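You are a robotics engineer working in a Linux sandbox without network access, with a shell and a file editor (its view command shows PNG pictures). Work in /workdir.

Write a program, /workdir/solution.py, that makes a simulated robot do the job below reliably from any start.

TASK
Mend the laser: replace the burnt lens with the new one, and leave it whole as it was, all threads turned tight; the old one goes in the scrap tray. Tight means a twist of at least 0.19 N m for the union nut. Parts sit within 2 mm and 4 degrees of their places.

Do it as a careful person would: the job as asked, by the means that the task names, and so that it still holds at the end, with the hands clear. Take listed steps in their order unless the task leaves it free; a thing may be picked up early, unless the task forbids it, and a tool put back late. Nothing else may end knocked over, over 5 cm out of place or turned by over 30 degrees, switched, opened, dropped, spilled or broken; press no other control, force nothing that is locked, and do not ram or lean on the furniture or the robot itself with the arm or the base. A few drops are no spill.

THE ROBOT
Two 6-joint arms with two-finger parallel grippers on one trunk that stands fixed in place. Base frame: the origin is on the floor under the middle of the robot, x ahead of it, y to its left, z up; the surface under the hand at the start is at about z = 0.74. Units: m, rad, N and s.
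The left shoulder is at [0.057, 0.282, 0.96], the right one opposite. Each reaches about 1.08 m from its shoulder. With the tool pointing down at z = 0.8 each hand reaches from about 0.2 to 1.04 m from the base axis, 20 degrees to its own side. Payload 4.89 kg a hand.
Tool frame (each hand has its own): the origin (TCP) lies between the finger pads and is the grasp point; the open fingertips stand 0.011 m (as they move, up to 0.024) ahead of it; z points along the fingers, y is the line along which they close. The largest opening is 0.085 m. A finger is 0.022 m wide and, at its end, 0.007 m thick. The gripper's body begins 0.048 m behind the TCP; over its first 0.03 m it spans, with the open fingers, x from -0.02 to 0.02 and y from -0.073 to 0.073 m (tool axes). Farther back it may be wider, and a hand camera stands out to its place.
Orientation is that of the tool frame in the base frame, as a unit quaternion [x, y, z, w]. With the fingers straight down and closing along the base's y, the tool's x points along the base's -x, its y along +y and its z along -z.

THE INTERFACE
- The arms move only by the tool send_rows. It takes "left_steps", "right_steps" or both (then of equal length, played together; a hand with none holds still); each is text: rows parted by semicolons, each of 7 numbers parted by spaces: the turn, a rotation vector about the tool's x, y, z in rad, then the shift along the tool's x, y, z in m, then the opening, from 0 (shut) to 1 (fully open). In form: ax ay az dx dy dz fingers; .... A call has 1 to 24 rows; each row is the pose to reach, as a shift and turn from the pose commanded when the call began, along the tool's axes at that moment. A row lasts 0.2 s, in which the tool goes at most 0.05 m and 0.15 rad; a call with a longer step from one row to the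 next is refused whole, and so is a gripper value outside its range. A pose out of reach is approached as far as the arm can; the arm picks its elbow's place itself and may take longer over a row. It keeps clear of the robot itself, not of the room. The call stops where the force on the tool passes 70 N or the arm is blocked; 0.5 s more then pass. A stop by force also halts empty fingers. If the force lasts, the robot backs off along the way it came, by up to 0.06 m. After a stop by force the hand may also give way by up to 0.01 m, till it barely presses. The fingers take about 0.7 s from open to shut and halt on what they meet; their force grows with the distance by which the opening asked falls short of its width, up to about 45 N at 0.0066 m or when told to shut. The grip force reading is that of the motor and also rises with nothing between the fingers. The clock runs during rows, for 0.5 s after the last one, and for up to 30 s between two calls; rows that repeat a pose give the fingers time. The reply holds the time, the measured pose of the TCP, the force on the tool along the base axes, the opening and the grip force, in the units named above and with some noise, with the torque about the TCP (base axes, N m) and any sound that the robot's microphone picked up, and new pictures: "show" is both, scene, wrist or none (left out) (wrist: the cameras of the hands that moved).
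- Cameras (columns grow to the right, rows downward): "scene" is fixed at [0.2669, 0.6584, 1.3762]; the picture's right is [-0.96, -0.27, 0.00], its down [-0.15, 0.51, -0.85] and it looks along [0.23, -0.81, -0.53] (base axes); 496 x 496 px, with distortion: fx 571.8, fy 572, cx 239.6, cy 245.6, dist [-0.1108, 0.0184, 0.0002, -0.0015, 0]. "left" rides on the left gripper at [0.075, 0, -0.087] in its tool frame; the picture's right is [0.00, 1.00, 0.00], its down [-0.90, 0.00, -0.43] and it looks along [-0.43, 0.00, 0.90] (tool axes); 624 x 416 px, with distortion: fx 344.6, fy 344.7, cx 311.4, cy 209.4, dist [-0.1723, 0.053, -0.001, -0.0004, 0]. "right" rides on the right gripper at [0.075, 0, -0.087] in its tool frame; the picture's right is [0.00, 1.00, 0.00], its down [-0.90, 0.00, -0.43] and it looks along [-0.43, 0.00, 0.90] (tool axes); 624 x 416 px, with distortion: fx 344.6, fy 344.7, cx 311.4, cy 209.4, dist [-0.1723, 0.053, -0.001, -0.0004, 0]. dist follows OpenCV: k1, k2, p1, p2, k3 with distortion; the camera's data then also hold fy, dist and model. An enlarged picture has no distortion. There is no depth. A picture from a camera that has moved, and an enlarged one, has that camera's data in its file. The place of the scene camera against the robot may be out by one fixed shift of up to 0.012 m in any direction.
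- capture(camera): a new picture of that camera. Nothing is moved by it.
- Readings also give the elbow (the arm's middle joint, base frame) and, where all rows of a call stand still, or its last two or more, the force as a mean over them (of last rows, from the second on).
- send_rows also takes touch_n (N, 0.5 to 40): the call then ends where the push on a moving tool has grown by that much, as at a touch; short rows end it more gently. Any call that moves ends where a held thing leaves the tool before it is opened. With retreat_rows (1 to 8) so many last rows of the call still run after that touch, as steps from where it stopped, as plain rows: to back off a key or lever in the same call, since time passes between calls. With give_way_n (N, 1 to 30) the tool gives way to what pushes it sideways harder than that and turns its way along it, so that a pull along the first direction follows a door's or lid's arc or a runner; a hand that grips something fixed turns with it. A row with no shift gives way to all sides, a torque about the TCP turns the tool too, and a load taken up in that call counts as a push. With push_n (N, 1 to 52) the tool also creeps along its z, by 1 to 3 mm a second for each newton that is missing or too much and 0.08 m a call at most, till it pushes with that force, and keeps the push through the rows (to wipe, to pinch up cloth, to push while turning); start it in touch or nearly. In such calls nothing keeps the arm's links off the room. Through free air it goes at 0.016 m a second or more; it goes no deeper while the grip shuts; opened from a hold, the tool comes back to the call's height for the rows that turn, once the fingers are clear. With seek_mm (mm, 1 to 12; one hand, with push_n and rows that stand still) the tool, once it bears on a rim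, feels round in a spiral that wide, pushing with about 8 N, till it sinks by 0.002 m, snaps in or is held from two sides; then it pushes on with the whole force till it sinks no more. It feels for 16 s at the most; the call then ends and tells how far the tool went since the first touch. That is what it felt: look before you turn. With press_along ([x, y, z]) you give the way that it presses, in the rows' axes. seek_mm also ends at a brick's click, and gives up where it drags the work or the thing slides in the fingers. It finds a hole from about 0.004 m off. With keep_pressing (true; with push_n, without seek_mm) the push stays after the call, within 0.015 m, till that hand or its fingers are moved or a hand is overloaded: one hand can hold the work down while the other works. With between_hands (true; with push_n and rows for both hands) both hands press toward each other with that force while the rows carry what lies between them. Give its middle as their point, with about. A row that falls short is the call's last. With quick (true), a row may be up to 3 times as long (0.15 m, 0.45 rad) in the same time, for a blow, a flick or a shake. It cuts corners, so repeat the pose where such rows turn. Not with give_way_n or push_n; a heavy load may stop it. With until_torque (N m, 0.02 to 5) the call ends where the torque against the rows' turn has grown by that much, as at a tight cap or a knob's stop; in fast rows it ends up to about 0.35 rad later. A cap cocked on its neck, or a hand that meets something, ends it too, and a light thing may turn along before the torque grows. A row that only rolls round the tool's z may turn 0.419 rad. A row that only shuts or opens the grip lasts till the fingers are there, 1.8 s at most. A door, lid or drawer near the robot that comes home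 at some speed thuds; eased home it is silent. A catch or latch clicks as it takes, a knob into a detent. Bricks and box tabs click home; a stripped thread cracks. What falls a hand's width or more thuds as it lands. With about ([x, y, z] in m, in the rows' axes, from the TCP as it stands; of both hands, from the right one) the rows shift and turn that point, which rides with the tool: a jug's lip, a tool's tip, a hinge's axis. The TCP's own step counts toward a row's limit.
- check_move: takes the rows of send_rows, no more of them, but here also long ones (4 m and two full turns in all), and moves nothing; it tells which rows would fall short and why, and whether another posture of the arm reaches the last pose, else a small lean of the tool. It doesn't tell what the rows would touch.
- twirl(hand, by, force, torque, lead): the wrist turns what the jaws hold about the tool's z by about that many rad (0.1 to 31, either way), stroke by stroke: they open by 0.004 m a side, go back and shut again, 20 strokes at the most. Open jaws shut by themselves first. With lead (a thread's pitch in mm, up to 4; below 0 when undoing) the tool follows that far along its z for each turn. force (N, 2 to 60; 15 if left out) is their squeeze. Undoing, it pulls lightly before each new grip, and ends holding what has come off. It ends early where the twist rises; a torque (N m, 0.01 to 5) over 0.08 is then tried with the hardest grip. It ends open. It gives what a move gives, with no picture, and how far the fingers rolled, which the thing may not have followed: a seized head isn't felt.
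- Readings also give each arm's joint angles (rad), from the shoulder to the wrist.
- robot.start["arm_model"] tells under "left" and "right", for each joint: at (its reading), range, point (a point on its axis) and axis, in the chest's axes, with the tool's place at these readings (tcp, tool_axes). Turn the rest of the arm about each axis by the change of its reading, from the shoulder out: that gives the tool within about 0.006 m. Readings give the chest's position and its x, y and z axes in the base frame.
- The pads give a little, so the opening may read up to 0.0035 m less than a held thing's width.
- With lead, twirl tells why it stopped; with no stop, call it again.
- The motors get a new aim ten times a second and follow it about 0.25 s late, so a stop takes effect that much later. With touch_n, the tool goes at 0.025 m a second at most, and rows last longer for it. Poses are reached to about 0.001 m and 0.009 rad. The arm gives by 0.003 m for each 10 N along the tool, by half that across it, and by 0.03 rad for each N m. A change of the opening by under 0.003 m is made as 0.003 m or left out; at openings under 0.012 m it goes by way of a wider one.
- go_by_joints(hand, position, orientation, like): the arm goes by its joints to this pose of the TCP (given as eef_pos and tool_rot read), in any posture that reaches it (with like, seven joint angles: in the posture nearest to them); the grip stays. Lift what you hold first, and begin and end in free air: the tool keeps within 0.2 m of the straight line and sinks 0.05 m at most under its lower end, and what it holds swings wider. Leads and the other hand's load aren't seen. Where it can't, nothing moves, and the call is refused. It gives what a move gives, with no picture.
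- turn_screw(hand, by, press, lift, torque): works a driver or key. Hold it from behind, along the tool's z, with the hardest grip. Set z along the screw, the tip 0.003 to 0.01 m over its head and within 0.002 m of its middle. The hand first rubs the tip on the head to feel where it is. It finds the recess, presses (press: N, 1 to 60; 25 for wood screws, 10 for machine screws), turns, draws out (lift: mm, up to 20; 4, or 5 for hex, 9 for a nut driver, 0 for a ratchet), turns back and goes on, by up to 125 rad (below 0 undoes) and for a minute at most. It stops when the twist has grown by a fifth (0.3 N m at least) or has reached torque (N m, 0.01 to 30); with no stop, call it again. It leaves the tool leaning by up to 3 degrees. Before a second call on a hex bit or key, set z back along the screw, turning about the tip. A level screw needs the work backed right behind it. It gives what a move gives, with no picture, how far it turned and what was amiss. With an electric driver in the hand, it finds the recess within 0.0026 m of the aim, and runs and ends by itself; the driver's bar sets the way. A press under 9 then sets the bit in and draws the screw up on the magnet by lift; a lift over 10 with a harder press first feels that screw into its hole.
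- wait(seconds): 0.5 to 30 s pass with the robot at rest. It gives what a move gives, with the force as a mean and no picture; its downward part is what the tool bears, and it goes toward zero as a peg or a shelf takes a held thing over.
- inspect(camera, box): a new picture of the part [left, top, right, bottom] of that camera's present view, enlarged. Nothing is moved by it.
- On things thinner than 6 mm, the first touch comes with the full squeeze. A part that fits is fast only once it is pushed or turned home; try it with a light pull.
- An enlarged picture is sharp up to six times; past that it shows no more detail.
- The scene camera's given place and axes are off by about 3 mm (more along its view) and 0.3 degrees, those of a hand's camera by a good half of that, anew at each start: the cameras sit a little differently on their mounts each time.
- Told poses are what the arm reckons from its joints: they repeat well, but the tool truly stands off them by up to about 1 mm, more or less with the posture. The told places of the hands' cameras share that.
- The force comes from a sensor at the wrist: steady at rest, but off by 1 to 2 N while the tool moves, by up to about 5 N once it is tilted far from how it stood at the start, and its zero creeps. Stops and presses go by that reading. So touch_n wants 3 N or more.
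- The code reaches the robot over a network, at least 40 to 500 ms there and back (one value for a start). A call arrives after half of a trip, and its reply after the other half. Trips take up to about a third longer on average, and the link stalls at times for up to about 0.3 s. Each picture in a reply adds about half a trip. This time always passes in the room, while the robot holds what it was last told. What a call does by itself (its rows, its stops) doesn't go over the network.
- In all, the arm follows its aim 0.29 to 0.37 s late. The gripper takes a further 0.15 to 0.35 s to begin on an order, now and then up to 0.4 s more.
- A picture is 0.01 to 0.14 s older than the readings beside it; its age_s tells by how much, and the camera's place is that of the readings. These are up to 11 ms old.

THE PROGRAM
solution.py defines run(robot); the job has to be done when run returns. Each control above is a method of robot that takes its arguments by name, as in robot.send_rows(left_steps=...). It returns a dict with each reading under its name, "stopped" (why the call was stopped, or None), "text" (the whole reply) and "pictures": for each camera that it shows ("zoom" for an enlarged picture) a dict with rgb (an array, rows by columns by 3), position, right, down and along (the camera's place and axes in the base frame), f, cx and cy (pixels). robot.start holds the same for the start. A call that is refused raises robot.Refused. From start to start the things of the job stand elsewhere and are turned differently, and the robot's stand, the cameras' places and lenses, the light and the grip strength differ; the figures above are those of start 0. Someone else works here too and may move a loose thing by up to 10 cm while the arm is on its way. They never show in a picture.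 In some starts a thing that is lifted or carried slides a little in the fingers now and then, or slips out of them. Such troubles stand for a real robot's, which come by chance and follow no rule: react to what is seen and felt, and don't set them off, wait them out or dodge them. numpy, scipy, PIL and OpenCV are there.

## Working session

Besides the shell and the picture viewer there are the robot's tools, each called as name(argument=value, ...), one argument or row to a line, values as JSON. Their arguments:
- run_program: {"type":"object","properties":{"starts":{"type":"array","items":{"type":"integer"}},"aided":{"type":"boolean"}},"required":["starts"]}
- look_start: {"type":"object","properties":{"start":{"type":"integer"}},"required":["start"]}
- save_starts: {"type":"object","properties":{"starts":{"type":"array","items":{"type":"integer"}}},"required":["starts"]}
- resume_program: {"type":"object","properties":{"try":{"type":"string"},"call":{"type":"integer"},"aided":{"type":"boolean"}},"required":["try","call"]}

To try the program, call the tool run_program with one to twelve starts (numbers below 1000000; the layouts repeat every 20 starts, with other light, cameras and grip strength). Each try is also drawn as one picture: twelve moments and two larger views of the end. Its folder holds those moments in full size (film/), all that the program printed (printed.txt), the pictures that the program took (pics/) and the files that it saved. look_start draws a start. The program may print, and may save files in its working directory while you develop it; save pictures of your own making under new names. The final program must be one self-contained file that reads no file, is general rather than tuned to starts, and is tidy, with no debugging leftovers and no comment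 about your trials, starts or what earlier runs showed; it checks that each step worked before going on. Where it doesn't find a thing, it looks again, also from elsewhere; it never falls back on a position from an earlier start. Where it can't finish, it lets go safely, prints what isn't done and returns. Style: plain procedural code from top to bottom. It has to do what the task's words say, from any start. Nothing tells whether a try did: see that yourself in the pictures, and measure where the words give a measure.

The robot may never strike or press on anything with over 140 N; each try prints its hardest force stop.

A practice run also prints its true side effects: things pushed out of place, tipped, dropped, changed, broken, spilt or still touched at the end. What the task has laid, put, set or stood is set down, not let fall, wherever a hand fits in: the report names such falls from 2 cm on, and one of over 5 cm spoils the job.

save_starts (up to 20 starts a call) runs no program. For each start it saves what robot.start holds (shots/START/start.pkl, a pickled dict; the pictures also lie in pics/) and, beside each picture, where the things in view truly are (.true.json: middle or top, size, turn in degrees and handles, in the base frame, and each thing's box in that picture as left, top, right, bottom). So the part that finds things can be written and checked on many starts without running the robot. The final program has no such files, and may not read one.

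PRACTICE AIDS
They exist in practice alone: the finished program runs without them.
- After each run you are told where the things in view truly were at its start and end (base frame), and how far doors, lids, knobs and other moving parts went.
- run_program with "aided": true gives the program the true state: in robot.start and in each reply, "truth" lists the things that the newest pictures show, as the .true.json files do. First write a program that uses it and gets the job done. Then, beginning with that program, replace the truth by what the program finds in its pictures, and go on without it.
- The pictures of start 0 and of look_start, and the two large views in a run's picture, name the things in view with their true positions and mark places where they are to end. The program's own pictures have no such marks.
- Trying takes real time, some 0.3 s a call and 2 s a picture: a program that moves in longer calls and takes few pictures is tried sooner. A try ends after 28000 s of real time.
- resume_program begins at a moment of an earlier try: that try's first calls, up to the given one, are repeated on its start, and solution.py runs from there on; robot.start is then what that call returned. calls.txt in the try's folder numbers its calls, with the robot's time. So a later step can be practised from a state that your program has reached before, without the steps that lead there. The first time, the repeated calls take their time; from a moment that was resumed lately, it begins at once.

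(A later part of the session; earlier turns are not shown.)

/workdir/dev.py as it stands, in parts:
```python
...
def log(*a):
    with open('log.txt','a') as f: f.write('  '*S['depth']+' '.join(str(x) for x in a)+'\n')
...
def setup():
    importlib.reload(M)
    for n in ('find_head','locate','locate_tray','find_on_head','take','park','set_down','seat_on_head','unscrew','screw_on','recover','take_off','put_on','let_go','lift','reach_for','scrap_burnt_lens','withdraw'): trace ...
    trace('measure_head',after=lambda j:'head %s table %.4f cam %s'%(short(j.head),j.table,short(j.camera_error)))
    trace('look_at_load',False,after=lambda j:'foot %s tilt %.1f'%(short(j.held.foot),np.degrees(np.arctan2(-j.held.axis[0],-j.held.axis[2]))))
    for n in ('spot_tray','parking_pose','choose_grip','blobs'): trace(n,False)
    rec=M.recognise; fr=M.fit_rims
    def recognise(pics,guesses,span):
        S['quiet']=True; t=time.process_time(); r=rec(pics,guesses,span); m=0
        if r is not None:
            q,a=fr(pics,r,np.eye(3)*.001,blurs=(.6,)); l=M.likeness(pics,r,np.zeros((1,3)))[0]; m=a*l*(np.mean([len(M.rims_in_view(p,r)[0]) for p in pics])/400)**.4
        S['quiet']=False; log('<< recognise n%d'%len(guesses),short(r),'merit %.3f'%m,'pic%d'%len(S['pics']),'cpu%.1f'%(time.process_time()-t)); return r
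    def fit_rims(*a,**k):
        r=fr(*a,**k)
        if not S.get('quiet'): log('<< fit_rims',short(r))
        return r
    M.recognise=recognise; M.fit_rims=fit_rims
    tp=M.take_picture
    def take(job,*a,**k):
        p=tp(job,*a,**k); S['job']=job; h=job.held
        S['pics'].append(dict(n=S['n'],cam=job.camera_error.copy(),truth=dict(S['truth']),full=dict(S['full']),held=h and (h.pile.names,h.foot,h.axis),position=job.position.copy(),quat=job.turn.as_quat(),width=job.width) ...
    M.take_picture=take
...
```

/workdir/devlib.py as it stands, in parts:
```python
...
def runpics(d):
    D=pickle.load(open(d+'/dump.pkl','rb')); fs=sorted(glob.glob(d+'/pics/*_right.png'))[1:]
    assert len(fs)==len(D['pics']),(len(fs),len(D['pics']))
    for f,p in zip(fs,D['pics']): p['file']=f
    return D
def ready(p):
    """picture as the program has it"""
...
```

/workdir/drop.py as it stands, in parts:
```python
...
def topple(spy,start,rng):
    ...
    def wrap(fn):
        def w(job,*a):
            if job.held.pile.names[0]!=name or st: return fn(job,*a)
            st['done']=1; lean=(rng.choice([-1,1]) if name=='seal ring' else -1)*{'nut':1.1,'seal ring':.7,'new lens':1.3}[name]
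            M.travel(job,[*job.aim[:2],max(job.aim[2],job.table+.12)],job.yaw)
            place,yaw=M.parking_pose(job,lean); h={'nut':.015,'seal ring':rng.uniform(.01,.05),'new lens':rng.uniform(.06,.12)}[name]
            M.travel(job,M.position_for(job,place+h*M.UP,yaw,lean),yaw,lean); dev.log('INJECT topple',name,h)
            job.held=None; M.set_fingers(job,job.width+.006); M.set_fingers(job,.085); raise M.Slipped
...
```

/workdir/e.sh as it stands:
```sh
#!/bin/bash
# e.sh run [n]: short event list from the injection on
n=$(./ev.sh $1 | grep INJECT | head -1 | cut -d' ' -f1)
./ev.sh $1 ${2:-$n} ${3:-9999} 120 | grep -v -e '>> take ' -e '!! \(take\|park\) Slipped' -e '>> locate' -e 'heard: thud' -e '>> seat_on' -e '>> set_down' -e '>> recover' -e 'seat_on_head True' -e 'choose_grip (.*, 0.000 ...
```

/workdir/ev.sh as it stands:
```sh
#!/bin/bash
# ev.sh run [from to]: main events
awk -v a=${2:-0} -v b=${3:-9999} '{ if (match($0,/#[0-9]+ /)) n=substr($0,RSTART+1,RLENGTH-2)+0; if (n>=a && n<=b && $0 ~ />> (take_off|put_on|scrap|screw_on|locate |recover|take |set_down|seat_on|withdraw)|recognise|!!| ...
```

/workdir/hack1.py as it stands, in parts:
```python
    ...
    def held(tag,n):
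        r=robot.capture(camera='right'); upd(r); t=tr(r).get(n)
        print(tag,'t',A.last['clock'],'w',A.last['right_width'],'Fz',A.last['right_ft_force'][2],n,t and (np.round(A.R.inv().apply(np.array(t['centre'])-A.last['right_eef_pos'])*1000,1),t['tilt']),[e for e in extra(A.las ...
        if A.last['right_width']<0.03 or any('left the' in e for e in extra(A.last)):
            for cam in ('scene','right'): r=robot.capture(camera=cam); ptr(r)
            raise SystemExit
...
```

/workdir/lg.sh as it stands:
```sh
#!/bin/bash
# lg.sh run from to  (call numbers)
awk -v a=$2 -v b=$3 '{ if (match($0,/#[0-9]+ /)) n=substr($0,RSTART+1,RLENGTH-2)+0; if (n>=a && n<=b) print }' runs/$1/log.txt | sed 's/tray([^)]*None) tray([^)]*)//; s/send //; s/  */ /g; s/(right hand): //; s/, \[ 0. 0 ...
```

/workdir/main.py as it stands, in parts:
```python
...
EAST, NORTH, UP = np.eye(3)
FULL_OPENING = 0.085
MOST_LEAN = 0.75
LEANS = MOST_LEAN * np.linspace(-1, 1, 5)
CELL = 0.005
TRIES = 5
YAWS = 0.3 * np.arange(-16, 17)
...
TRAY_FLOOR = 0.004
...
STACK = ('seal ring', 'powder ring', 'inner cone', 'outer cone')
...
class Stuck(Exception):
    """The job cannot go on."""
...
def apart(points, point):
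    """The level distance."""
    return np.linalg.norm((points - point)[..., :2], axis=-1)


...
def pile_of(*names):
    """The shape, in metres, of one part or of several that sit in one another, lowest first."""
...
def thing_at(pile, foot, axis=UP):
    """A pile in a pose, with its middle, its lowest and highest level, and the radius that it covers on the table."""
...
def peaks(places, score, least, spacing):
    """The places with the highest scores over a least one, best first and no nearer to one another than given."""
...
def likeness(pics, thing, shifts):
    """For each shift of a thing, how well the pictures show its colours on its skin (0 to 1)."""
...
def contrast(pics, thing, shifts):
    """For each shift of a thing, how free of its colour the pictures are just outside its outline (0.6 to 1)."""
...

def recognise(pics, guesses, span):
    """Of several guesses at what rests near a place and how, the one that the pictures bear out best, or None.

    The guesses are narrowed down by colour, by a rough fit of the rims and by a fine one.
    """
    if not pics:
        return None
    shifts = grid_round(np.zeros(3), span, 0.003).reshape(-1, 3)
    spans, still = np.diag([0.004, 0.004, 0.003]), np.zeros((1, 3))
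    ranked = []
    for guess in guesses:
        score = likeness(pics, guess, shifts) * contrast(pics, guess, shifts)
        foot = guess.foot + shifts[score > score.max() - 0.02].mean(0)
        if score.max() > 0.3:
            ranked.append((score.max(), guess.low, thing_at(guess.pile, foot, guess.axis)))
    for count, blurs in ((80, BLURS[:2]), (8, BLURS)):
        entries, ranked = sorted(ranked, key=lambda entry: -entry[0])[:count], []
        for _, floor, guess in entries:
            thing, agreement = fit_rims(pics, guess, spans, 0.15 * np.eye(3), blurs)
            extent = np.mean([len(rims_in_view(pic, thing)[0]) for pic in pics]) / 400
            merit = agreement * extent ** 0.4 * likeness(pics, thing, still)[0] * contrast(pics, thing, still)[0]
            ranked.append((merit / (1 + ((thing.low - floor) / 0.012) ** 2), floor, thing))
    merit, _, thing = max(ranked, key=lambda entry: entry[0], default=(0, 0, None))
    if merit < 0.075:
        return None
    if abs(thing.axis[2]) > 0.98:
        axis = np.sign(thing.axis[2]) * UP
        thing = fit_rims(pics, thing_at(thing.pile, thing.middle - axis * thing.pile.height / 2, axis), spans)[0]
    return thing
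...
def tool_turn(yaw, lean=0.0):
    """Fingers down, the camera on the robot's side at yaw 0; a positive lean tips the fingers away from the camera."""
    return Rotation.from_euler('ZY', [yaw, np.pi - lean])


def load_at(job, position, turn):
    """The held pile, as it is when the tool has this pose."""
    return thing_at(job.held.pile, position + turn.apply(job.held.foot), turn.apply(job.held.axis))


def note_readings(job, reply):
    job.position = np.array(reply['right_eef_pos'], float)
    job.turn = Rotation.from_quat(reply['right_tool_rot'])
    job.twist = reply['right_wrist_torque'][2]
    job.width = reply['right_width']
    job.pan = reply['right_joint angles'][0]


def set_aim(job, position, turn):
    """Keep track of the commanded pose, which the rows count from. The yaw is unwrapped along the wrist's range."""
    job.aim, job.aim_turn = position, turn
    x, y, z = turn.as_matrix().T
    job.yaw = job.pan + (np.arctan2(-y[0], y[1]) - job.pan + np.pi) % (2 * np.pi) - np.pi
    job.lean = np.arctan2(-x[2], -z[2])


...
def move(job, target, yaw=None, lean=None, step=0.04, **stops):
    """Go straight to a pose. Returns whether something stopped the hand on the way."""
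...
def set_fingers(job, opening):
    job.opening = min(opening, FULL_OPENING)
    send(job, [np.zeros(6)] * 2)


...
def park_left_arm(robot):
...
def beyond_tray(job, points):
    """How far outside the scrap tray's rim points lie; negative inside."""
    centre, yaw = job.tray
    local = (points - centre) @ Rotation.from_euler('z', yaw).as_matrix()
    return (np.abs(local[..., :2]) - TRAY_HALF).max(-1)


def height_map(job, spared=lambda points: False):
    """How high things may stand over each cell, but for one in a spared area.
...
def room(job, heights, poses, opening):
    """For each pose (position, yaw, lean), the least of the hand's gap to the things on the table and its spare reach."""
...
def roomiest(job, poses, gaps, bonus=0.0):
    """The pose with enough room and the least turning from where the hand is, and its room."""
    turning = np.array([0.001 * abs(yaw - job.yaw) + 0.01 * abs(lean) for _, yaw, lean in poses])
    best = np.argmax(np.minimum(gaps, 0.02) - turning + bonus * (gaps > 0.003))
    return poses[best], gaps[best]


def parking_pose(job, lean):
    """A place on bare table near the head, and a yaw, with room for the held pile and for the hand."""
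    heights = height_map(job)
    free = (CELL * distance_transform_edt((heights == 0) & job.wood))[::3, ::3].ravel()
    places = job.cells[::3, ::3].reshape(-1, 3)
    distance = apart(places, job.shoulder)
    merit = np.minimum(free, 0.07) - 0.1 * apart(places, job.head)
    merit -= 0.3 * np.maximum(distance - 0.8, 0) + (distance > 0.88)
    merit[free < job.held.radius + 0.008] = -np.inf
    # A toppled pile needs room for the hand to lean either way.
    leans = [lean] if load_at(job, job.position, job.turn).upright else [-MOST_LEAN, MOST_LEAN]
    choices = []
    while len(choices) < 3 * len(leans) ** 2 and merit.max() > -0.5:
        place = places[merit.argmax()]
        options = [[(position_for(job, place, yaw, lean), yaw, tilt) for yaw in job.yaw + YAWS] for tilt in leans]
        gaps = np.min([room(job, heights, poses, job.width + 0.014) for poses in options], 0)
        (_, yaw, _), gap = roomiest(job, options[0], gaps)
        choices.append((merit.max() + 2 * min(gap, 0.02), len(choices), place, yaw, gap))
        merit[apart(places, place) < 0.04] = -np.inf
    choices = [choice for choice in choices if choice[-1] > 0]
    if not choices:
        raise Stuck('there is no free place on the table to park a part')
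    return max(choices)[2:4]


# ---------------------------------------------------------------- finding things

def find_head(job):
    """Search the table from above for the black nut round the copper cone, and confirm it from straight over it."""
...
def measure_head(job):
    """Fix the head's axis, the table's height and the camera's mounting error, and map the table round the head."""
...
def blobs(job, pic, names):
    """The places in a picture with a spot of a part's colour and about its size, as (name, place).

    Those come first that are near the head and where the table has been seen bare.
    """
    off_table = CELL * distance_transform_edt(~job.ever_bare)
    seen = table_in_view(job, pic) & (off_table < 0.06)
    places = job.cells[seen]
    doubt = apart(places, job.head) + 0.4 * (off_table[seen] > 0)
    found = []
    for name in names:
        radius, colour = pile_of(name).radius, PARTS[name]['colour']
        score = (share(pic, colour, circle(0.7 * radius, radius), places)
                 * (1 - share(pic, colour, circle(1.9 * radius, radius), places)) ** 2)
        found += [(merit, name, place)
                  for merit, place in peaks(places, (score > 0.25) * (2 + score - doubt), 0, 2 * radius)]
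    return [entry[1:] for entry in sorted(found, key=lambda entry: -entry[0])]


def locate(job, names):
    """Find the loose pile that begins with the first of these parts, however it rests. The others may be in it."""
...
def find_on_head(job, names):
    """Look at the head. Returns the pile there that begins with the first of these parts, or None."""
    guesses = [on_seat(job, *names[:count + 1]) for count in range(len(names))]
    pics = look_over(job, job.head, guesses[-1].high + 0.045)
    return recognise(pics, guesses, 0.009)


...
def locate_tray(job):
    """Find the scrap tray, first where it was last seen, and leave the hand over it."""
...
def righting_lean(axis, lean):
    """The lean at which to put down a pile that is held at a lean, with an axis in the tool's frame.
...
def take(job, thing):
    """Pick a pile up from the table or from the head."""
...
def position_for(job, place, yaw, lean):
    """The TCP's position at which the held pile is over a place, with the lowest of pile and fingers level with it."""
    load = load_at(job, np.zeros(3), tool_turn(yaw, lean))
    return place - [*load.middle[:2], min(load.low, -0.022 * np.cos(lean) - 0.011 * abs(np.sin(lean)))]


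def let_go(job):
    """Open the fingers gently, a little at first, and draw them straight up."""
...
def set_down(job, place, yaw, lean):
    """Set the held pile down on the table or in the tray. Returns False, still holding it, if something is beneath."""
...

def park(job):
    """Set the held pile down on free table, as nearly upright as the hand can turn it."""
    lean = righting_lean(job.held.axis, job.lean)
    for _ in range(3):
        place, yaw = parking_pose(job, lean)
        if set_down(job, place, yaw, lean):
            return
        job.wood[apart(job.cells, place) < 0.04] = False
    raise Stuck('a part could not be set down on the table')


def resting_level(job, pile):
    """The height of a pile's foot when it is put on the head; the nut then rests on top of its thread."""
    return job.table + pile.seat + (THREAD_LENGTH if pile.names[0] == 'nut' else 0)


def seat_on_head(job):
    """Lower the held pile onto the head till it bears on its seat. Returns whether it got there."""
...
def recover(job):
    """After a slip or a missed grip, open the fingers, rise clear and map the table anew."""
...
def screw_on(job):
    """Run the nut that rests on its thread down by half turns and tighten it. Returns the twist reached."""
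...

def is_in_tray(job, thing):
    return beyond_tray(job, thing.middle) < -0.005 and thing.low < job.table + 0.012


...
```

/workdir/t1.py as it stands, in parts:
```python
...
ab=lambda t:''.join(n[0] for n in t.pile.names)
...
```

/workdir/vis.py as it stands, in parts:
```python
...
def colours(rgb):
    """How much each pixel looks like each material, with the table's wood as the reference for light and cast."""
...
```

run_program(
  starts=[7002,8003,8004,9009],
  aided=true,
)

```text
start 7002: the program ran to its end; ended at 568 s after 343 calls; force stops 0; side effects: none; picture: runs/024_start7002/film.png
truly, at the start (base frame, m): new lens middle [0.418, 0.096, 0.748], turned -71.0 degrees; outer cone middle [0.43, -0.035, 0.876], turned -90.0 degrees; union nut middle [0.43, -0.035, 0.839], turned -90.0 degrees; scrap tray top [0.5, -0.183, 0.744], turned 65.0 degrees; black sample mount middle [0.45, -0.3, 0.75], turned -90.0 degrees; scrap tray middle [0.5, -0.183, 0.752], turned -115.0 degrees; sample box left back ear middle [0.499, -0.389, 0.741], turned to 0.0 degrees (shut 90.0, open 0.0); sample box left lid wing middle [0.593, -0.398, 0.741], turned to 0.0 degrees (shut 90.0, open 0.0); blue tray middle [0.505, 0.308, 0.757], turned -90.0 degrees; sample box left side middle [0.403, -0.389, 0.741], turned to 0.0 degrees (shut 90.0, open 0.0); green sample mount middle [0.34, -0.3, 0.75], turned -90.0 degrees; nozzle tip middle [0.355, 0.212, 0.756], turned 90.0 degrees; nozzle tip middle [0.355, 0.262, 0.756], turned 90.0 degrees; head leaflet middle [0.723, -0.049, 0.873], turned -96.0 degrees; sample box back wall middle [0.5, -0.5, 0.741], turned to -0.0 degrees (shut 90.0, open 0.0); sample box lid middle [0.591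, -0.5, 0.741], turned to 0.0 degrees (shut 90.0, open 0.0)
truly, at the end (base frame, m): new lens middle [0.43, -0.035, 0.823], turned -71.0 degrees; inner cone middle [0.431, -0.035, 0.867], turned -90.0 degrees; outer cone middle [0.43, -0.035, 0.876], turned -90.0 degrees; union nut middle [0.43, -0.035, 0.839], turned -71.0 degrees; burnt lens middle [0.5, -0.183, 0.752], turned -8.0 degrees; scrap tray top [0.5, -0.183, 0.744], turned 65.0 degrees; scrap tray middle [0.5, -0.183, 0.752], turned -115.0 degrees; head leaflet middle [0.723, -0.049, 0.873], turned -96.0 degrees; nozzle tip middle [0.355, 0.212, 0.756], turned 90.0 degrees; black sample mount middle [0.45, -0.3, 0.75], turned -90.0 degrees; nozzle tip middle [0.305, 0.212, 0.756], turned 90.0 degrees; green sample mount middle [0.34, -0.3, 0.75], turned -90.0 degrees; nozzle tip middle [0.255, 0.212, 0.756], turned 90.0 degrees; nozzle tip middle [0.355, 0.262, 0.756], turned 90.0 degrees; blue tray middle [0.505, 0.308, 0.757], turned -90.0 degrees; nozzle tip middle [0.305, 0.262, 0.756], turned 90.0 degrees
truly, parts that move: sample box left back ear turns from 90 (shut) to 0 (open) degrees: 0 at the start, 0 to 0 on the way, 0 at the end; sample box left lid wing turns from 90 (shut) to 0 (open) degrees: 0 at the start, 0 to 0 on the way, 0 at the end; sample box left side turns from 90 (shut) to 0 (open) degrees: 0 at the start, 0 to 0 on the way, 0 at the end; sample box back wall turns from 90 (shut) to 0 (open) degrees: -0 at the start, -0 to -0 on the way, -0 at the end; sample box lid turns from 90 (shut) to 0 (open) degrees: 0 at the start, 0 to 0 on the way, 0 at the end; sample box left front ear turns from 90 (shut) to 0 (open) degrees: 0 at the start, 0 to 0 on the way, 0 at the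 end; sample box lid flap turns from 90 (shut) to 0 (open) degrees: 0 at the start, 0 to 0 on the way, 0 at the end
Done: the new lens is in, the nut is tight (0.60 N m) and the burnt lens is in the scrap tray.

start 8003: the program ran to its end; ended at 981 s after 638 calls; force stops 0; side effects: none; picture: runs/024_start8003/film.png
truly, at the start (base frame, m): new lens middle [0.638, 0.118, 0.748], turned 112.0 degrees; outer cone middle [0.53, 0.065, 0.876], turned -90.0 degrees; union nut middle [0.53, 0.065, 0.839], turned -90.0 degrees; scrap tray top [0.637, -0.054, 0.744], turned 107.0 degrees; black sample mount middle [0.55, -0.2, 0.75], turned -90.0 degrees; sample box left back ear middle [0.599, -0.289, 0.741], turned to 0.0 degrees (shut 90.0, open 0.0); sample box left side middle [0.503, -0.289, 0.741], turned to 0.0 degrees (shut 90.0, open 0.0); blue tray middle [0.605, 0.408, 0.757], turned -90.0 degrees; green sample mount middle [0.44, -0.2, 0.75], turned -90.0 degrees; sample box left lid wing middle [0.693, -0.298, 0.741], turned to 0.0 degrees (shut 90.0, open 0.0); sample box back wall middle [0.6, -0.4, 0.741], turned to -0.0 degrees (shut 90.0, open 0.0); sample box left front ear middle [0.406, -0.289, 0.741], turned to 0.0 degrees (shut 90.0, open 0.0); sample box middle [0.503, -0.4, 0.741], turned -90.0 degrees; scrap tray middle [0.637, -0.054, 0.752], turned -73.0 degrees; sample box lid middle [0.691, -0.4, 0.741], turned to 0.0 degrees (shut 90.0, open 0.0); nozzle tip middle [0.455, 0.312, 0.756], turned 90.0 degrees
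truly, at the end (base frame, m): new lens middle [0.53, 0.065, 0.823], turned 112.0 degrees; seal ring middle [0.53, 0.066, 0.834], turned -166.0 degrees; powder ring middle [0.53, 0.066, 0.845], turned -149.0 degrees; inner cone middle [0.53, 0.065, 0.867], turned 175.0 degrees; outer cone middle [0.527, 0.214, 0.755], turned -43.0 degrees; union nut middle [0.411, 0.07, 0.775], turned 87.0 degrees; burnt lens middle [0.639, -0.046, 0.752], turned -107.0 degrees; scrap tray top [0.637, -0.054, 0.744], turned 107.0 degrees; head leaflet middle [0.897, 0.089, 0.873], turned -81.0 degrees; scrap tray middle [0.637, -0.054, 0.752], turned -73.0 degrees; sample box left lid wing middle [0.693, -0.298, 0.741], turned to 0.0 degrees (shut 90.0, open 0.0); box leaflet middle [0.909, -0.412, 0.873], turned -88.0 degrees; nozzle tip middle [0.455, 0.362, 0.756], turned 90.0 degrees; nozzle tip middle [0.405, 0.362, 0.756], turned 90.0 degrees; nozzle tip middle [0.355, 0.362, 0.756], turned 90.0 degrees; black sample mount middle [0.55, -0.2, 0.75], turned -90.0 degrees
truly, parts that move: sample box left back ear turns from 90 (shut) to 0 (open) degrees: 0 at the start, 0 to 0 on the way, 0 at the end; sample box left side turns from 90 (shut) to 0 (open) degrees: 0 at the start, 0 to 0 on the way, 0 at the end; sample box left lid wing turns from 90 (shut) to 0 (open) degrees: 0 at the start, 0 to 0 on the way, 0 at the end; sample box back wall turns from 90 (shut) to 0 (open) degrees: -0 at the start, -0 to -0 on the way, -0 at the end; sample box left front ear turns from 90 (shut) to 0 (open) degrees: 0 at the start, 0 to 0 on the way, 0 at the end; sample box lid turns from 90 (shut) to 0 (open) degrees: 0 at the start, 0 to 0 on the way, 0 at the end; sample box front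 wall turns from 90 (shut) to 0 (open) degrees: -0 at the start, -0 to -0 on the way, -0 at the end; sample box wall top turns from 90 (shut) to 0 (open) degrees: 0 at the start, 0 to 0 on the way, 0 at the end
Not finished: the inner cone was not found

start 8004: the program ran to its end; ended at 744 s after 456 calls; force stops 0; side effects: none; picture: runs/024_start8004/film.png
truly, at the start (base frame, m): new lens middle [0.414, 0.016, 0.748], turned 164.0 degrees; outer cone middle [0.48, -0.085, 0.876], turned -90.0 degrees; union nut middle [0.48, -0.085, 0.839], turned -90.0 degrees; scrap tray top [0.612, -0.166, 0.744], turned 62.0 degrees; sample box left lid wing middle [0.643, -0.448, 0.741], turned to 0.0 degrees (shut 90.0, open 0.0); sample box left back ear middle [0.549, -0.439, 0.741], turned to 0.0 degrees (shut 90.0, open 0.0); sample box lid middle [0.641, -0.55, 0.741], turned to 0.0 degrees (shut 90.0, open 0.0); sample box back wall middle [0.55, -0.55, 0.741], turned to -0.0 degrees (shut 90.0, open 0.0); nozzle tip middle [0.405, 0.162, 0.756], turned 90.0 degrees; box leaflet middle [0.869, -0.55, 0.873], turned -90.0 degrees; blue tray middle [0.555, 0.258, 0.757], turned -90.0 degrees; nozzle tip middle [0.405, 0.212, 0.756], turned 90.0 degrees; sample box lid flap middle [0.727, -0.55, 0.741], turned to 0.0 degrees (shut 90.0, open 0.0); black sample mount middle [0.5, -0.35, 0.75], turned -90.0 degrees; sample box left side middle [0.453, -0.439, 0.741], turned to 0.0 degrees (shut 90.0, open 0.0); nozzle tip middle [0.355, 0.162, 0.756], turned 90.0 degrees
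truly, at the end (base frame, m): new lens middle [0.48, -0.085, 0.823], turned 165.0 degrees; inner cone middle [0.479, -0.084, 0.867], turned -155.0 degrees; outer cone middle [0.479, -0.085, 0.876], turned -155.0 degrees; union nut middle [0.48, -0.085, 0.839], turned 100.0 degrees; burnt lens middle [0.612, -0.165, 0.752], turned -90.0 degrees; scrap tray top [0.612, -0.166, 0.744], turned 62.0 degrees; scrap tray middle [0.612, -0.166, 0.752], turned -118.0 degrees; nozzle tip middle [0.405, 0.162, 0.756], turned 90.0 degrees; head leaflet middle [0.804, -0.106, 0.873], turned -92.0 degrees; black sample mount middle [0.5, -0.35, 0.75], turned -90.0 degrees; nozzle tip middle [0.355, 0.162, 0.756], turned 90.0 degrees; green sample mount middle [0.39, -0.35, 0.75], turned -90.0 degrees; nozzle tip middle [0.305, 0.162, 0.756], turned 90.0 degrees; nozzle tip middle [0.405, 0.212, 0.756], turned 90.0 degrees; nozzle tip middle [0.355, 0.212, 0.756], turned 90.0 degrees; nozzle tip middle [0.305, 0.212, 0.756], turned 90.0 degrees
truly, parts that move: sample box left lid wing turns from 90 (shut) to 0 (open) degrees: 0 at the start, 0 to 0 on the way, 0 at the end; sample box left back ear turns from 90 (shut) to 0 (open) degrees: 0 at the start, 0 to 0 on the way, 0 at the end; sample box lid turns from 90 (shut) to 0 (open) degrees: 0 at the start, 0 to 0 on the way, 0 at the end; sample box back wall turns from 90 (shut) to 0 (open) degrees: -0 at the start, -0 to -0 on the way, -0 at the end; sample box lid flap turns from 90 (shut) to 0 (open) degrees: 0 at the start, 0 to 0 on the way, 0 at the end; sample box left side turns from 90 (shut) to 0 (open) degrees: 0 at the start, 0 to 0 on the way, 0 at the end; sample box right lid wing turns from 90 (shut) to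 0 (open) degrees: 0 at the start, 0 to 0 on the way, 0 at the end; sample box right back ear turns from 90 (shut) to 0 (open) degrees: 0 at the start, 0 to 0 on the way, 0 at the end
Done: the new lens is in, the nut is tight (0.48 N m) and the burnt lens is in the scrap tray.

start 9009: the program ran to its end; ended at 283 s after 175 calls; force stops 0; side effects: none; picture: runs/024_start9009/film.png
truly, at the start (base frame, m): new lens middle [0.354, 0.062, 0.748], turned -9.0 degrees; outer cone middle [0.48, 0.065, 0.876], turned -90.0 degrees; union nut middle [0.48, 0.065, 0.839], turned -90.0 degrees; scrap tray top [0.553, -0.07, 0.744], turned 73.0 degrees; black sample mount middle [0.5, -0.2, 0.75], turned -90.0 degrees; scrap tray middle [0.553, -0.07, 0.752], turned -107.0 degrees; sample box left back ear middle [0.549, -0.289, 0.741], turned to 0.0 degrees (shut 90.0, open 0.0); sample box left lid wing middle [0.643, -0.298, 0.741], turned to 0.0 degrees (shut 90.0, open 0.0); blue tray middle [0.555, 0.408, 0.757], turned -90.0 degrees; nozzle tip middle [0.405, 0.312, 0.756], turned 90.0 degrees; nozzle tip middle [0.405, 0.362, 0.756], turned 90.0 degrees; green sample mount middle [0.39, -0.2, 0.75], turned -90.0 degrees; sample box left side middle [0.453, -0.289, 0.741], turned to 0.0 degrees (shut 90.0, open 0.0); nozzle tip middle [0.355, 0.312, 0.756], turned 90.0 degrees; nozzle tip middle [0.355, 0.362, 0.756], turned 90.0 degrees; head leaflet middle [0.8, 0.082, 0.873], turned -85.0 degrees
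truly, at the end (base frame, m): new lens middle [0.545, 0.189, 0.748], turned -9.0 degrees; seal ring middle [0.38, 0.159, 0.747], turned -90.0 degrees; powder ring middle [0.38, 0.159, 0.758], turned -90.0 degrees; inner cone middle [0.38, 0.159, 0.78], turned -90.0 degrees; outer cone middle [0.38, 0.159, 0.789], turned -90.0 degrees; union nut middle [0.605, 0.07, 0.775], turned 89.0 degrees; burnt lens middle [0.551, -0.07, 0.752], turned -81.0 degrees; scrap tray top [0.553, -0.07, 0.744], turned 73.0 degrees; nozzle tip middle [0.405, 0.312, 0.756], turned 90.0 degrees; head leaflet middle [0.8, 0.082, 0.873], turned -85.0 degrees; nozzle tip middle [0.405, 0.362, 0.756], turned 90.0 degrees; nozzle tip middle [0.355, 0.312, 0.756], turned 90.0 degrees; blue tray middle [0.555, 0.408, 0.757], turned -90.0 degrees; nozzle tip middle [0.355, 0.362, 0.756], turned 90.0 degrees; scrap tray middle [0.553, -0.07, 0.752], turned -107.0 degrees; nozzle tip middle [0.305, 0.312, 0.756], turned 90.0 degrees
truly, parts that move: sample box left back ear turns from 90 (shut) to 0 (open) degrees: 0 at the start, 0 to 0 on the way, 0 at the end; sample box left lid wing turns from 90 (shut) to 0 (open) degrees: 0 at the start, 0 to 0 on the way, 0 at the end; sample box left side turns from 90 (shut) to 0 (open) degrees: 0 at the start, 0 to 0 on the way, 0 at the end; sample box back wall turns from 90 (shut) to 0 (open) degrees: -0 at the start, -0 to -0 on the way, -0 at the end; sample box lid turns from 90 (shut) to 0 (open) degrees: 0 at the start, 0 to 0 on the way, 0 at the end; sample box left front ear turns from 90 (shut) to 0 (open) degrees: 0 at the start, 0 to 0 on the way, 0 at the end
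Not finished: there is no free place on the table to park a part
```

```bash
cd /workdir && echo 7002; ./e.sh 024_start7002 225 300; echo 8003; ./e.sh 024_start8003 209 470; echo 9009; ./lg.sh 024_start9009 160 175 130 | grep -v -e '#' -e fit_rims
```

```text
7002
231 n4 <seal+powder+inner+outer [430.9 -35. 827.8] tilt 0> m0.183 pic44
231 >> put_on (nut)
240 n18 <nut [301.2 -14.4 770.4] tilt 90 hd -77> m0.169 pic47
240 choose_grip (1.800, 0.750, 0.058)
266 n18 <nut [556.8 -16.5 740.3] tilt 0> m0.223 pic51
290 n1 <nut [430.3 -35. 809.1] tilt 0> m0.205 pic56
290 >> screw_on 
8003
224 n285 <seal+powder [511.3 -77.9 737.6] tilt 0> m0.165 pic44
248 n4 <seal+powder [530.1 65.8 825.7] tilt 0> m0.164 pic49
257 n99 <outer [512.1 211.8 762.6] tilt 123 hd 10> m0.127 pic52
264 n33 None m0.000 pic54
271 n33 <inner [482. 210.4 762.4] tilt 93 hd 14> m0.152 pic56
296 n99 <inner [651.5 89.5 762.4] tilt 124 hd -67> m0.151 pic59
296 choose_grip (-1.161, -0.750, 0.044)
321 n99 <inner [507.3 -78.5 739.9] tilt 0> m0.137 pic62
345 n2 None m0.000 pic67
354 n99 <outer [512.4 211.9 763.1] tilt 122 hd 9> m0.199 pic70
361 n33 None m0.000 pic72
370 n33 None m0.000 pic75
377 n33 None m0.000 pic77
384 n33 None m0.000 pic79
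394 n33 None m0.000 pic82
401 n33 None m0.000 pic84
408 n33 None m0.000 pic86
418 n33 None m0.000 pic89
426 n33 None m0.000 pic91
433 n33 None m0.000 pic93
442 n33 None m0.000 pic96
450 n33 None m0.000 pic98
458 n33 None m0.000 pic100
468 n33 None m0.000 pic103
9009
 << reach_for <new foot [354.7 61.3 739.5] tilt 0 hd 0>
 TRUTH new(354, 61, 740, 0)
 >> lift 0.016
 TRUTH new(354, 61, 756, 0)
 << look_at_load True foot [ 0.4 -0. 24. ] tilt -0.1
 TRUTH new(354, 61, 832, 0)
 TRUTH new(354, 61, 837, 0)
 !! parking_pose Stuck there is no free place on the table to park a part
!! put_on Stuck there is no free place on the table to park a part
>> withdraw 
 >> park 
 << parking_pose ([545.4 188.2 740.5], 0.300)
 >> set_down [545.4 188.2 740.5] 0.300 -0.002
 TRUTH new(545, 189, 831, 0)
 TRUTH new(544, 189, 770, 0)
 << look_at_load True foot [ 0.2 -0. 24. ] tilt -0.1
 TRUTH new(545, 189, 746, 0)
 TRUTH new(545, 189, 740, 0)
 >> let_go 
 << set_down True
```

```bash
cd /workdir && python3 - <<'EOF'
s=open('main.py').read()
def rep(a,b):
    global s
    assert s.count(a)>=1,a
    s=s.replace(a,b)
rep("def recognise(pics, guesses, span):","def recognise(pics, guesses, span, on_head=False):")
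rep('''    if not pics:
        return None
''','''    def colours(thing, shifts):
        return likeness(pics, thing, shifts) * (1 if on_head else contrast(pics, thing, shifts))

    if not pics:
        return None
''')
rep("score = likeness(pics, guess, shifts) * contrast(pics, guess, shifts)","score = colours(guess, shifts)")
rep("merit = agreement * extent ** 0.4 * likeness(pics, thing, still)[0] * contrast(pics, thing, still)[0]","merit = agreement * extent ** 0.4 * colours(thing, np.zeros((1, 3)))[0]")
rep("    spans, still = np.diag([0.004, 0.004, 0.003]), np.zeros((1, 3))\n","    spans = np.diag([0.004, 0.004, 0.003])\n")
rep("return recognise(pics, guesses, 0.009)","return recognise(pics, guesses, 0.009, on_head=True)")
open('main.py','w').write(s)
d=open('dev.py').read()
d=d.replace("def recognise(pics,guesses,span):","def recognise(pics,guesses,span,**k):").replace("r=rec(pics,guesses,span)","r=rec(pics,guesses,span,**k)")
open('dev.py','w').write(d)
EOF
cat > t11.py <<'EOF'
from t1 import *
import re,collections
res=collections.defaultdict(list)
for d in sorted(sum([glob.glob('runs/%s*'%a) for a in sys.argv[1:]],[])):
    D=runpics(d); L=open(d+'/log.txt').read(); head=D['job']['head']
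    for names,k in re.findall(r'>> find_on_head +\((.*?)\).*?recognise .*? pic(\d+)',L,re.S):
        names=tuple(names.split(', ')); k=int(k); q=D['pics'][k-1]
        pics=[ready(p) for p in D['pics'][k-2:k]]
        G=[M.thing_at(M.pile_of(*names[:n+1]),head+M.pile_of(names[0]).seat*M.UP) for n in range(len(names))]
        M.RANK[:]=[]; t=M.recognise(pics,G,.009,on_head=True)
        tn=lambda n:{'nut':'union nut'}.get(n,n)
        on=[n for n in names if tn(n) in q['truth'] and np.hypot(*(np.array(q['truth'][tn(n)][:2])-head[:2]*1000))<6 and q['truth'][tn(n)][2]>800]
        res[(''.join(n[0] for n in names)+names[0][1],''.join(n[0] for n in on),ab(t) if t else None)].append(M.RANK[0][0] if M.RANK else 0)
for k,v in sorted(res.items(),key=str): print(k,len(v),'%.3f..%.3f'%(min(v),max(v)))
EOF
python3 t11.py 021 022 023 024
```

```text
('bu', '', None) 5 0.000..0.000
('bu', 'b', 'b') 17 0.154..0.191
('ion', '', None) 1 0.015..0.015
('ion', 'i', 'i') 2 0.115..0.175
('ion', 'io', 'io') 1 0.228..0.228
('ne', '', None) 4 0.000..0.000
('ne', 'n', 'n') 15 0.167..0.203
('nu', '', None) 18 0.000..0.000
('nu', 'n', 'n') 23 0.170..0.222
('spioe', '', None) 20 0.000..0.019
('spioe', 'sp', 'sp') 3 0.162..0.186
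('spioe', 'spio', 'spio') 11 0.185..0.220
```

```bash
cd /workdir && python3 - <<'EOF'
s=open('main.py').read()
def rep(a,b):
    global s
    assert s.count(a)>=1,a
    s=s.replace(a,b)
def between(a,b): return s[s.index(a):s.index(b)]
rep(between("def parking_pose(job, lean):","# ---------------------------------------------------------------- finding things"),'''def parking_pose(job, lean):
    """A place on bare table near the head, and a yaw, with room for the held pile and for the hand; or None."""
    heights = height_map(job)
    free = (CELL * distance_transform_edt((heights == 0) & job.wood))[::3, ::3].ravel()
    places = job.cells[::3, ::3].reshape(-1, 3)
    distance = apart(places, job.shoulder)
    merit = 1 + np.minimum(free, 0.07) - 0.1 * apart(places, job.head) - 0.3 * np.maximum(distance - 0.8, 0)
    merit[(free < job.held.radius + 0.008) | (distance > 0.88)] = 0
    # A pile that is left lying should have room for the hand to lean either way when it is taken again.
    lying = load_at(job, job.position, tool_turn(0, lean)).axis[2] < 0.7
    leans = [lean, -MOST_LEAN, MOST_LEAN] if lying else [lean]
    choices = []
    for value, place in peaks(places, merit, 0, 0.04)[:12]:
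        options = [[(position_for(job, place, yaw, lean), yaw, tilt) for yaw in job.yaw + YAWS] for tilt in leans]
        gaps = np.array([room(job, heights, poses, job.width + 0.014) for poses in options])
        (_, yaw, _), gap = roomiest(job, options[0], np.minimum(gaps[0], np.maximum(gaps.min(0), 0.002)))
        if gap > 0:
            choices.append((value + 2 * min(gap, 0.02), len(choices), place, yaw))
    return max(choices)[2:] if choices else None


''')
rep(between("def park(job):","def resting_level("),'''def park(job):
    """Set the held pile down on free table, as nearly upright as the hand can turn it."""
    for lean in [righting_lean(job.held.axis, job.lean)] * 3 + [0.0]:
        pose = parking_pose(job, lean)
        if pose and set_down(job, *pose, lean):
            return
        if pose:
            job.wood[apart(job.cells, pose[0]) < 0.04] = False
    raise Stuck('there is no free place on the table to park a part')


''')
rep("""    places = job.cells[seen]
    doubt""","""    if not seen.any():
        return []
    places = job.cells[seen]
    doubt""")
s=s[:s.index("def is_in_tray(job, thing):")]+'''def set_in_tray(job):
    """Set the held pile down in the middle of the scrap tray, and look again if something is beneath it."""
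    for _ in range(3):
        locate_tray(job)
        place = job.tray[0] + TRAY_FLOOR * UP
        poses = [(position_for(job, place, yaw, lean), yaw, lean) for yaw in job.yaw + YAWS for lean in LEANS]
        (_, yaw, lean), _ = roomiest(job, poses, room(job, height_map(job), poses, job.width + 0.014))
        if set_down(job, place, yaw, lean):
            return
    raise Stuck('the burnt lens could not be set down in the scrap tray')


def scrap(job, names):
    """Take the burnt lens from the head, or from wherever it has got to, and see that it ends in the scrap tray."""
    thing = None
    for _ in range(TRIES):
        try:
            take(job, thing or find_on_head(job, names) or locate(job, names))
            set_in_tray(job)
        except Slipped:
            recover(job)
            thing = None
            continue
        locate_tray(job)
        thing = locate(job, names)
        if beyond_tray(job, thing.middle) < -0.005 and thing.low < job.table + 0.012:
            return
    raise Stuck('the burnt lens could not be brought to the scrap tray')


def put_on(job, names):
    """Fetch these parts from the table and seat them on the head, lowest first."""
    askew = None
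    for _ in range(TRIES + 3 * len(names)):
        thing, askew = askew or locate(job, names), None
        try:
            take(job, thing)
            if not (thing.upright and seat_on_head(job)):
                park(job)
                continue
            let_go(job)
        except Slipped:
            recover(job)
        thing = find_on_head(job, names)
        if thing is None:
            continue
        job.loose.pop(names[0], None)
        if apart(thing.foot, job.head) > 0.0018 or thing.foot[2] > resting_level(job, thing.pile) + 0.002:
            askew = thing
        else:
            names = names[len(thing.pile.names):]
            if not names:
                return
    raise Stuck(f'the {names[0]} could not be seated')


def fasten(job, names):
    """Screw the nut down and see that it is tight on its seat."""
    twist = screw_on(job)
    nut = find_on_head(job, names)
    if nut is None or nut.foot[2] > job.table + nut.pile.seat + 0.002:
        raise Stuck('the nut is tight but not down on its seat')
    print(f'The nut is on its seat and tight at {twist:.2f} N m.')


def survey(job, names):
    """Find and measure the head, and make sure that the new lens and the scrap tray are there."""
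    park_left_arm(job.robot)
    job.head = find_head(job)
    measure_head(job)
    locate(job, names)
    locate_tray(job)


def withdraw(job):
    """Set down whatever is still held, and take the open hand up and away from the head."""
    try:
        if job.held:
            park(job)
    except (Stuck, Slipped, job.robot.Refused):
        job.held = None
        for _ in range(10):
            if move(job, job.aim - 0.03 * UP, step=0.004, touch_n=4):
                break
    set_fingers(job, max(job.opening, job.width + 0.014))
    move(job, [*job.aim[:2], max(job.aim[2], job.table + 0.3)], step=0.025)


def run(robot):
    job = SimpleNamespace(robot=robot, opening=FULL_OPENING, held=None, failed_grips=[], camera_error=np.zeros(3),
                          table=0.74, head=None, tray=None, loose={}, cells=None, wood=None, ever_bare=None,
                          shoulder=np.array(robot.start['chest position']) + [0.06, -0.42, 0])
    note_readings(job, robot.start)
    set_aim(job, job.position, job.turn)
    steps = [('find the head, the new lens and the scrap tray', survey, ('new lens',)),
             ('unscrew the nut', take_off, ('nut',)),
             ('take the rings and cones off', take_off, STACK),
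             ('put the burnt lens in the scrap tray', scrap, ('burnt lens',)),
             ('fit the new lens', put_on, ('new lens',)),
             ('put the rings and cones back', put_on, STACK),
             ('put the nut back', put_on, ('nut',)),
             ('tighten the nut', fasten, ('nut',))]
    try:
        while steps:
            _, step, names = steps[0]
            step(job, names)
            steps.pop(0)
        print('The laser is mended.')
    except (Stuck, Slipped, robot.Refused) as trouble:
        print(f'Stopped: {str(trouble) or "a part slipped"}. Not done: {"; ".join(name for name, _, _ in steps)}.')
    withdraw(job)
'''
open('main.py','w').write(s)
d=open('dev.py').read()
d=d.replace("'scrap_burnt_lens'","'scrap'")
open('dev.py','w').write(d)
d=open('drop.py').read()
d=d.replace("place,yaw=M.parking_pose(job,lean)","place,yaw=M.parking_pose(job,lean) or M.parking_pose(job,lean*.75)").replace("'new lens':1.3}","'new lens':1.15}")
open('drop.py','w').write(d)
EOF
```

```text
(no output)
```

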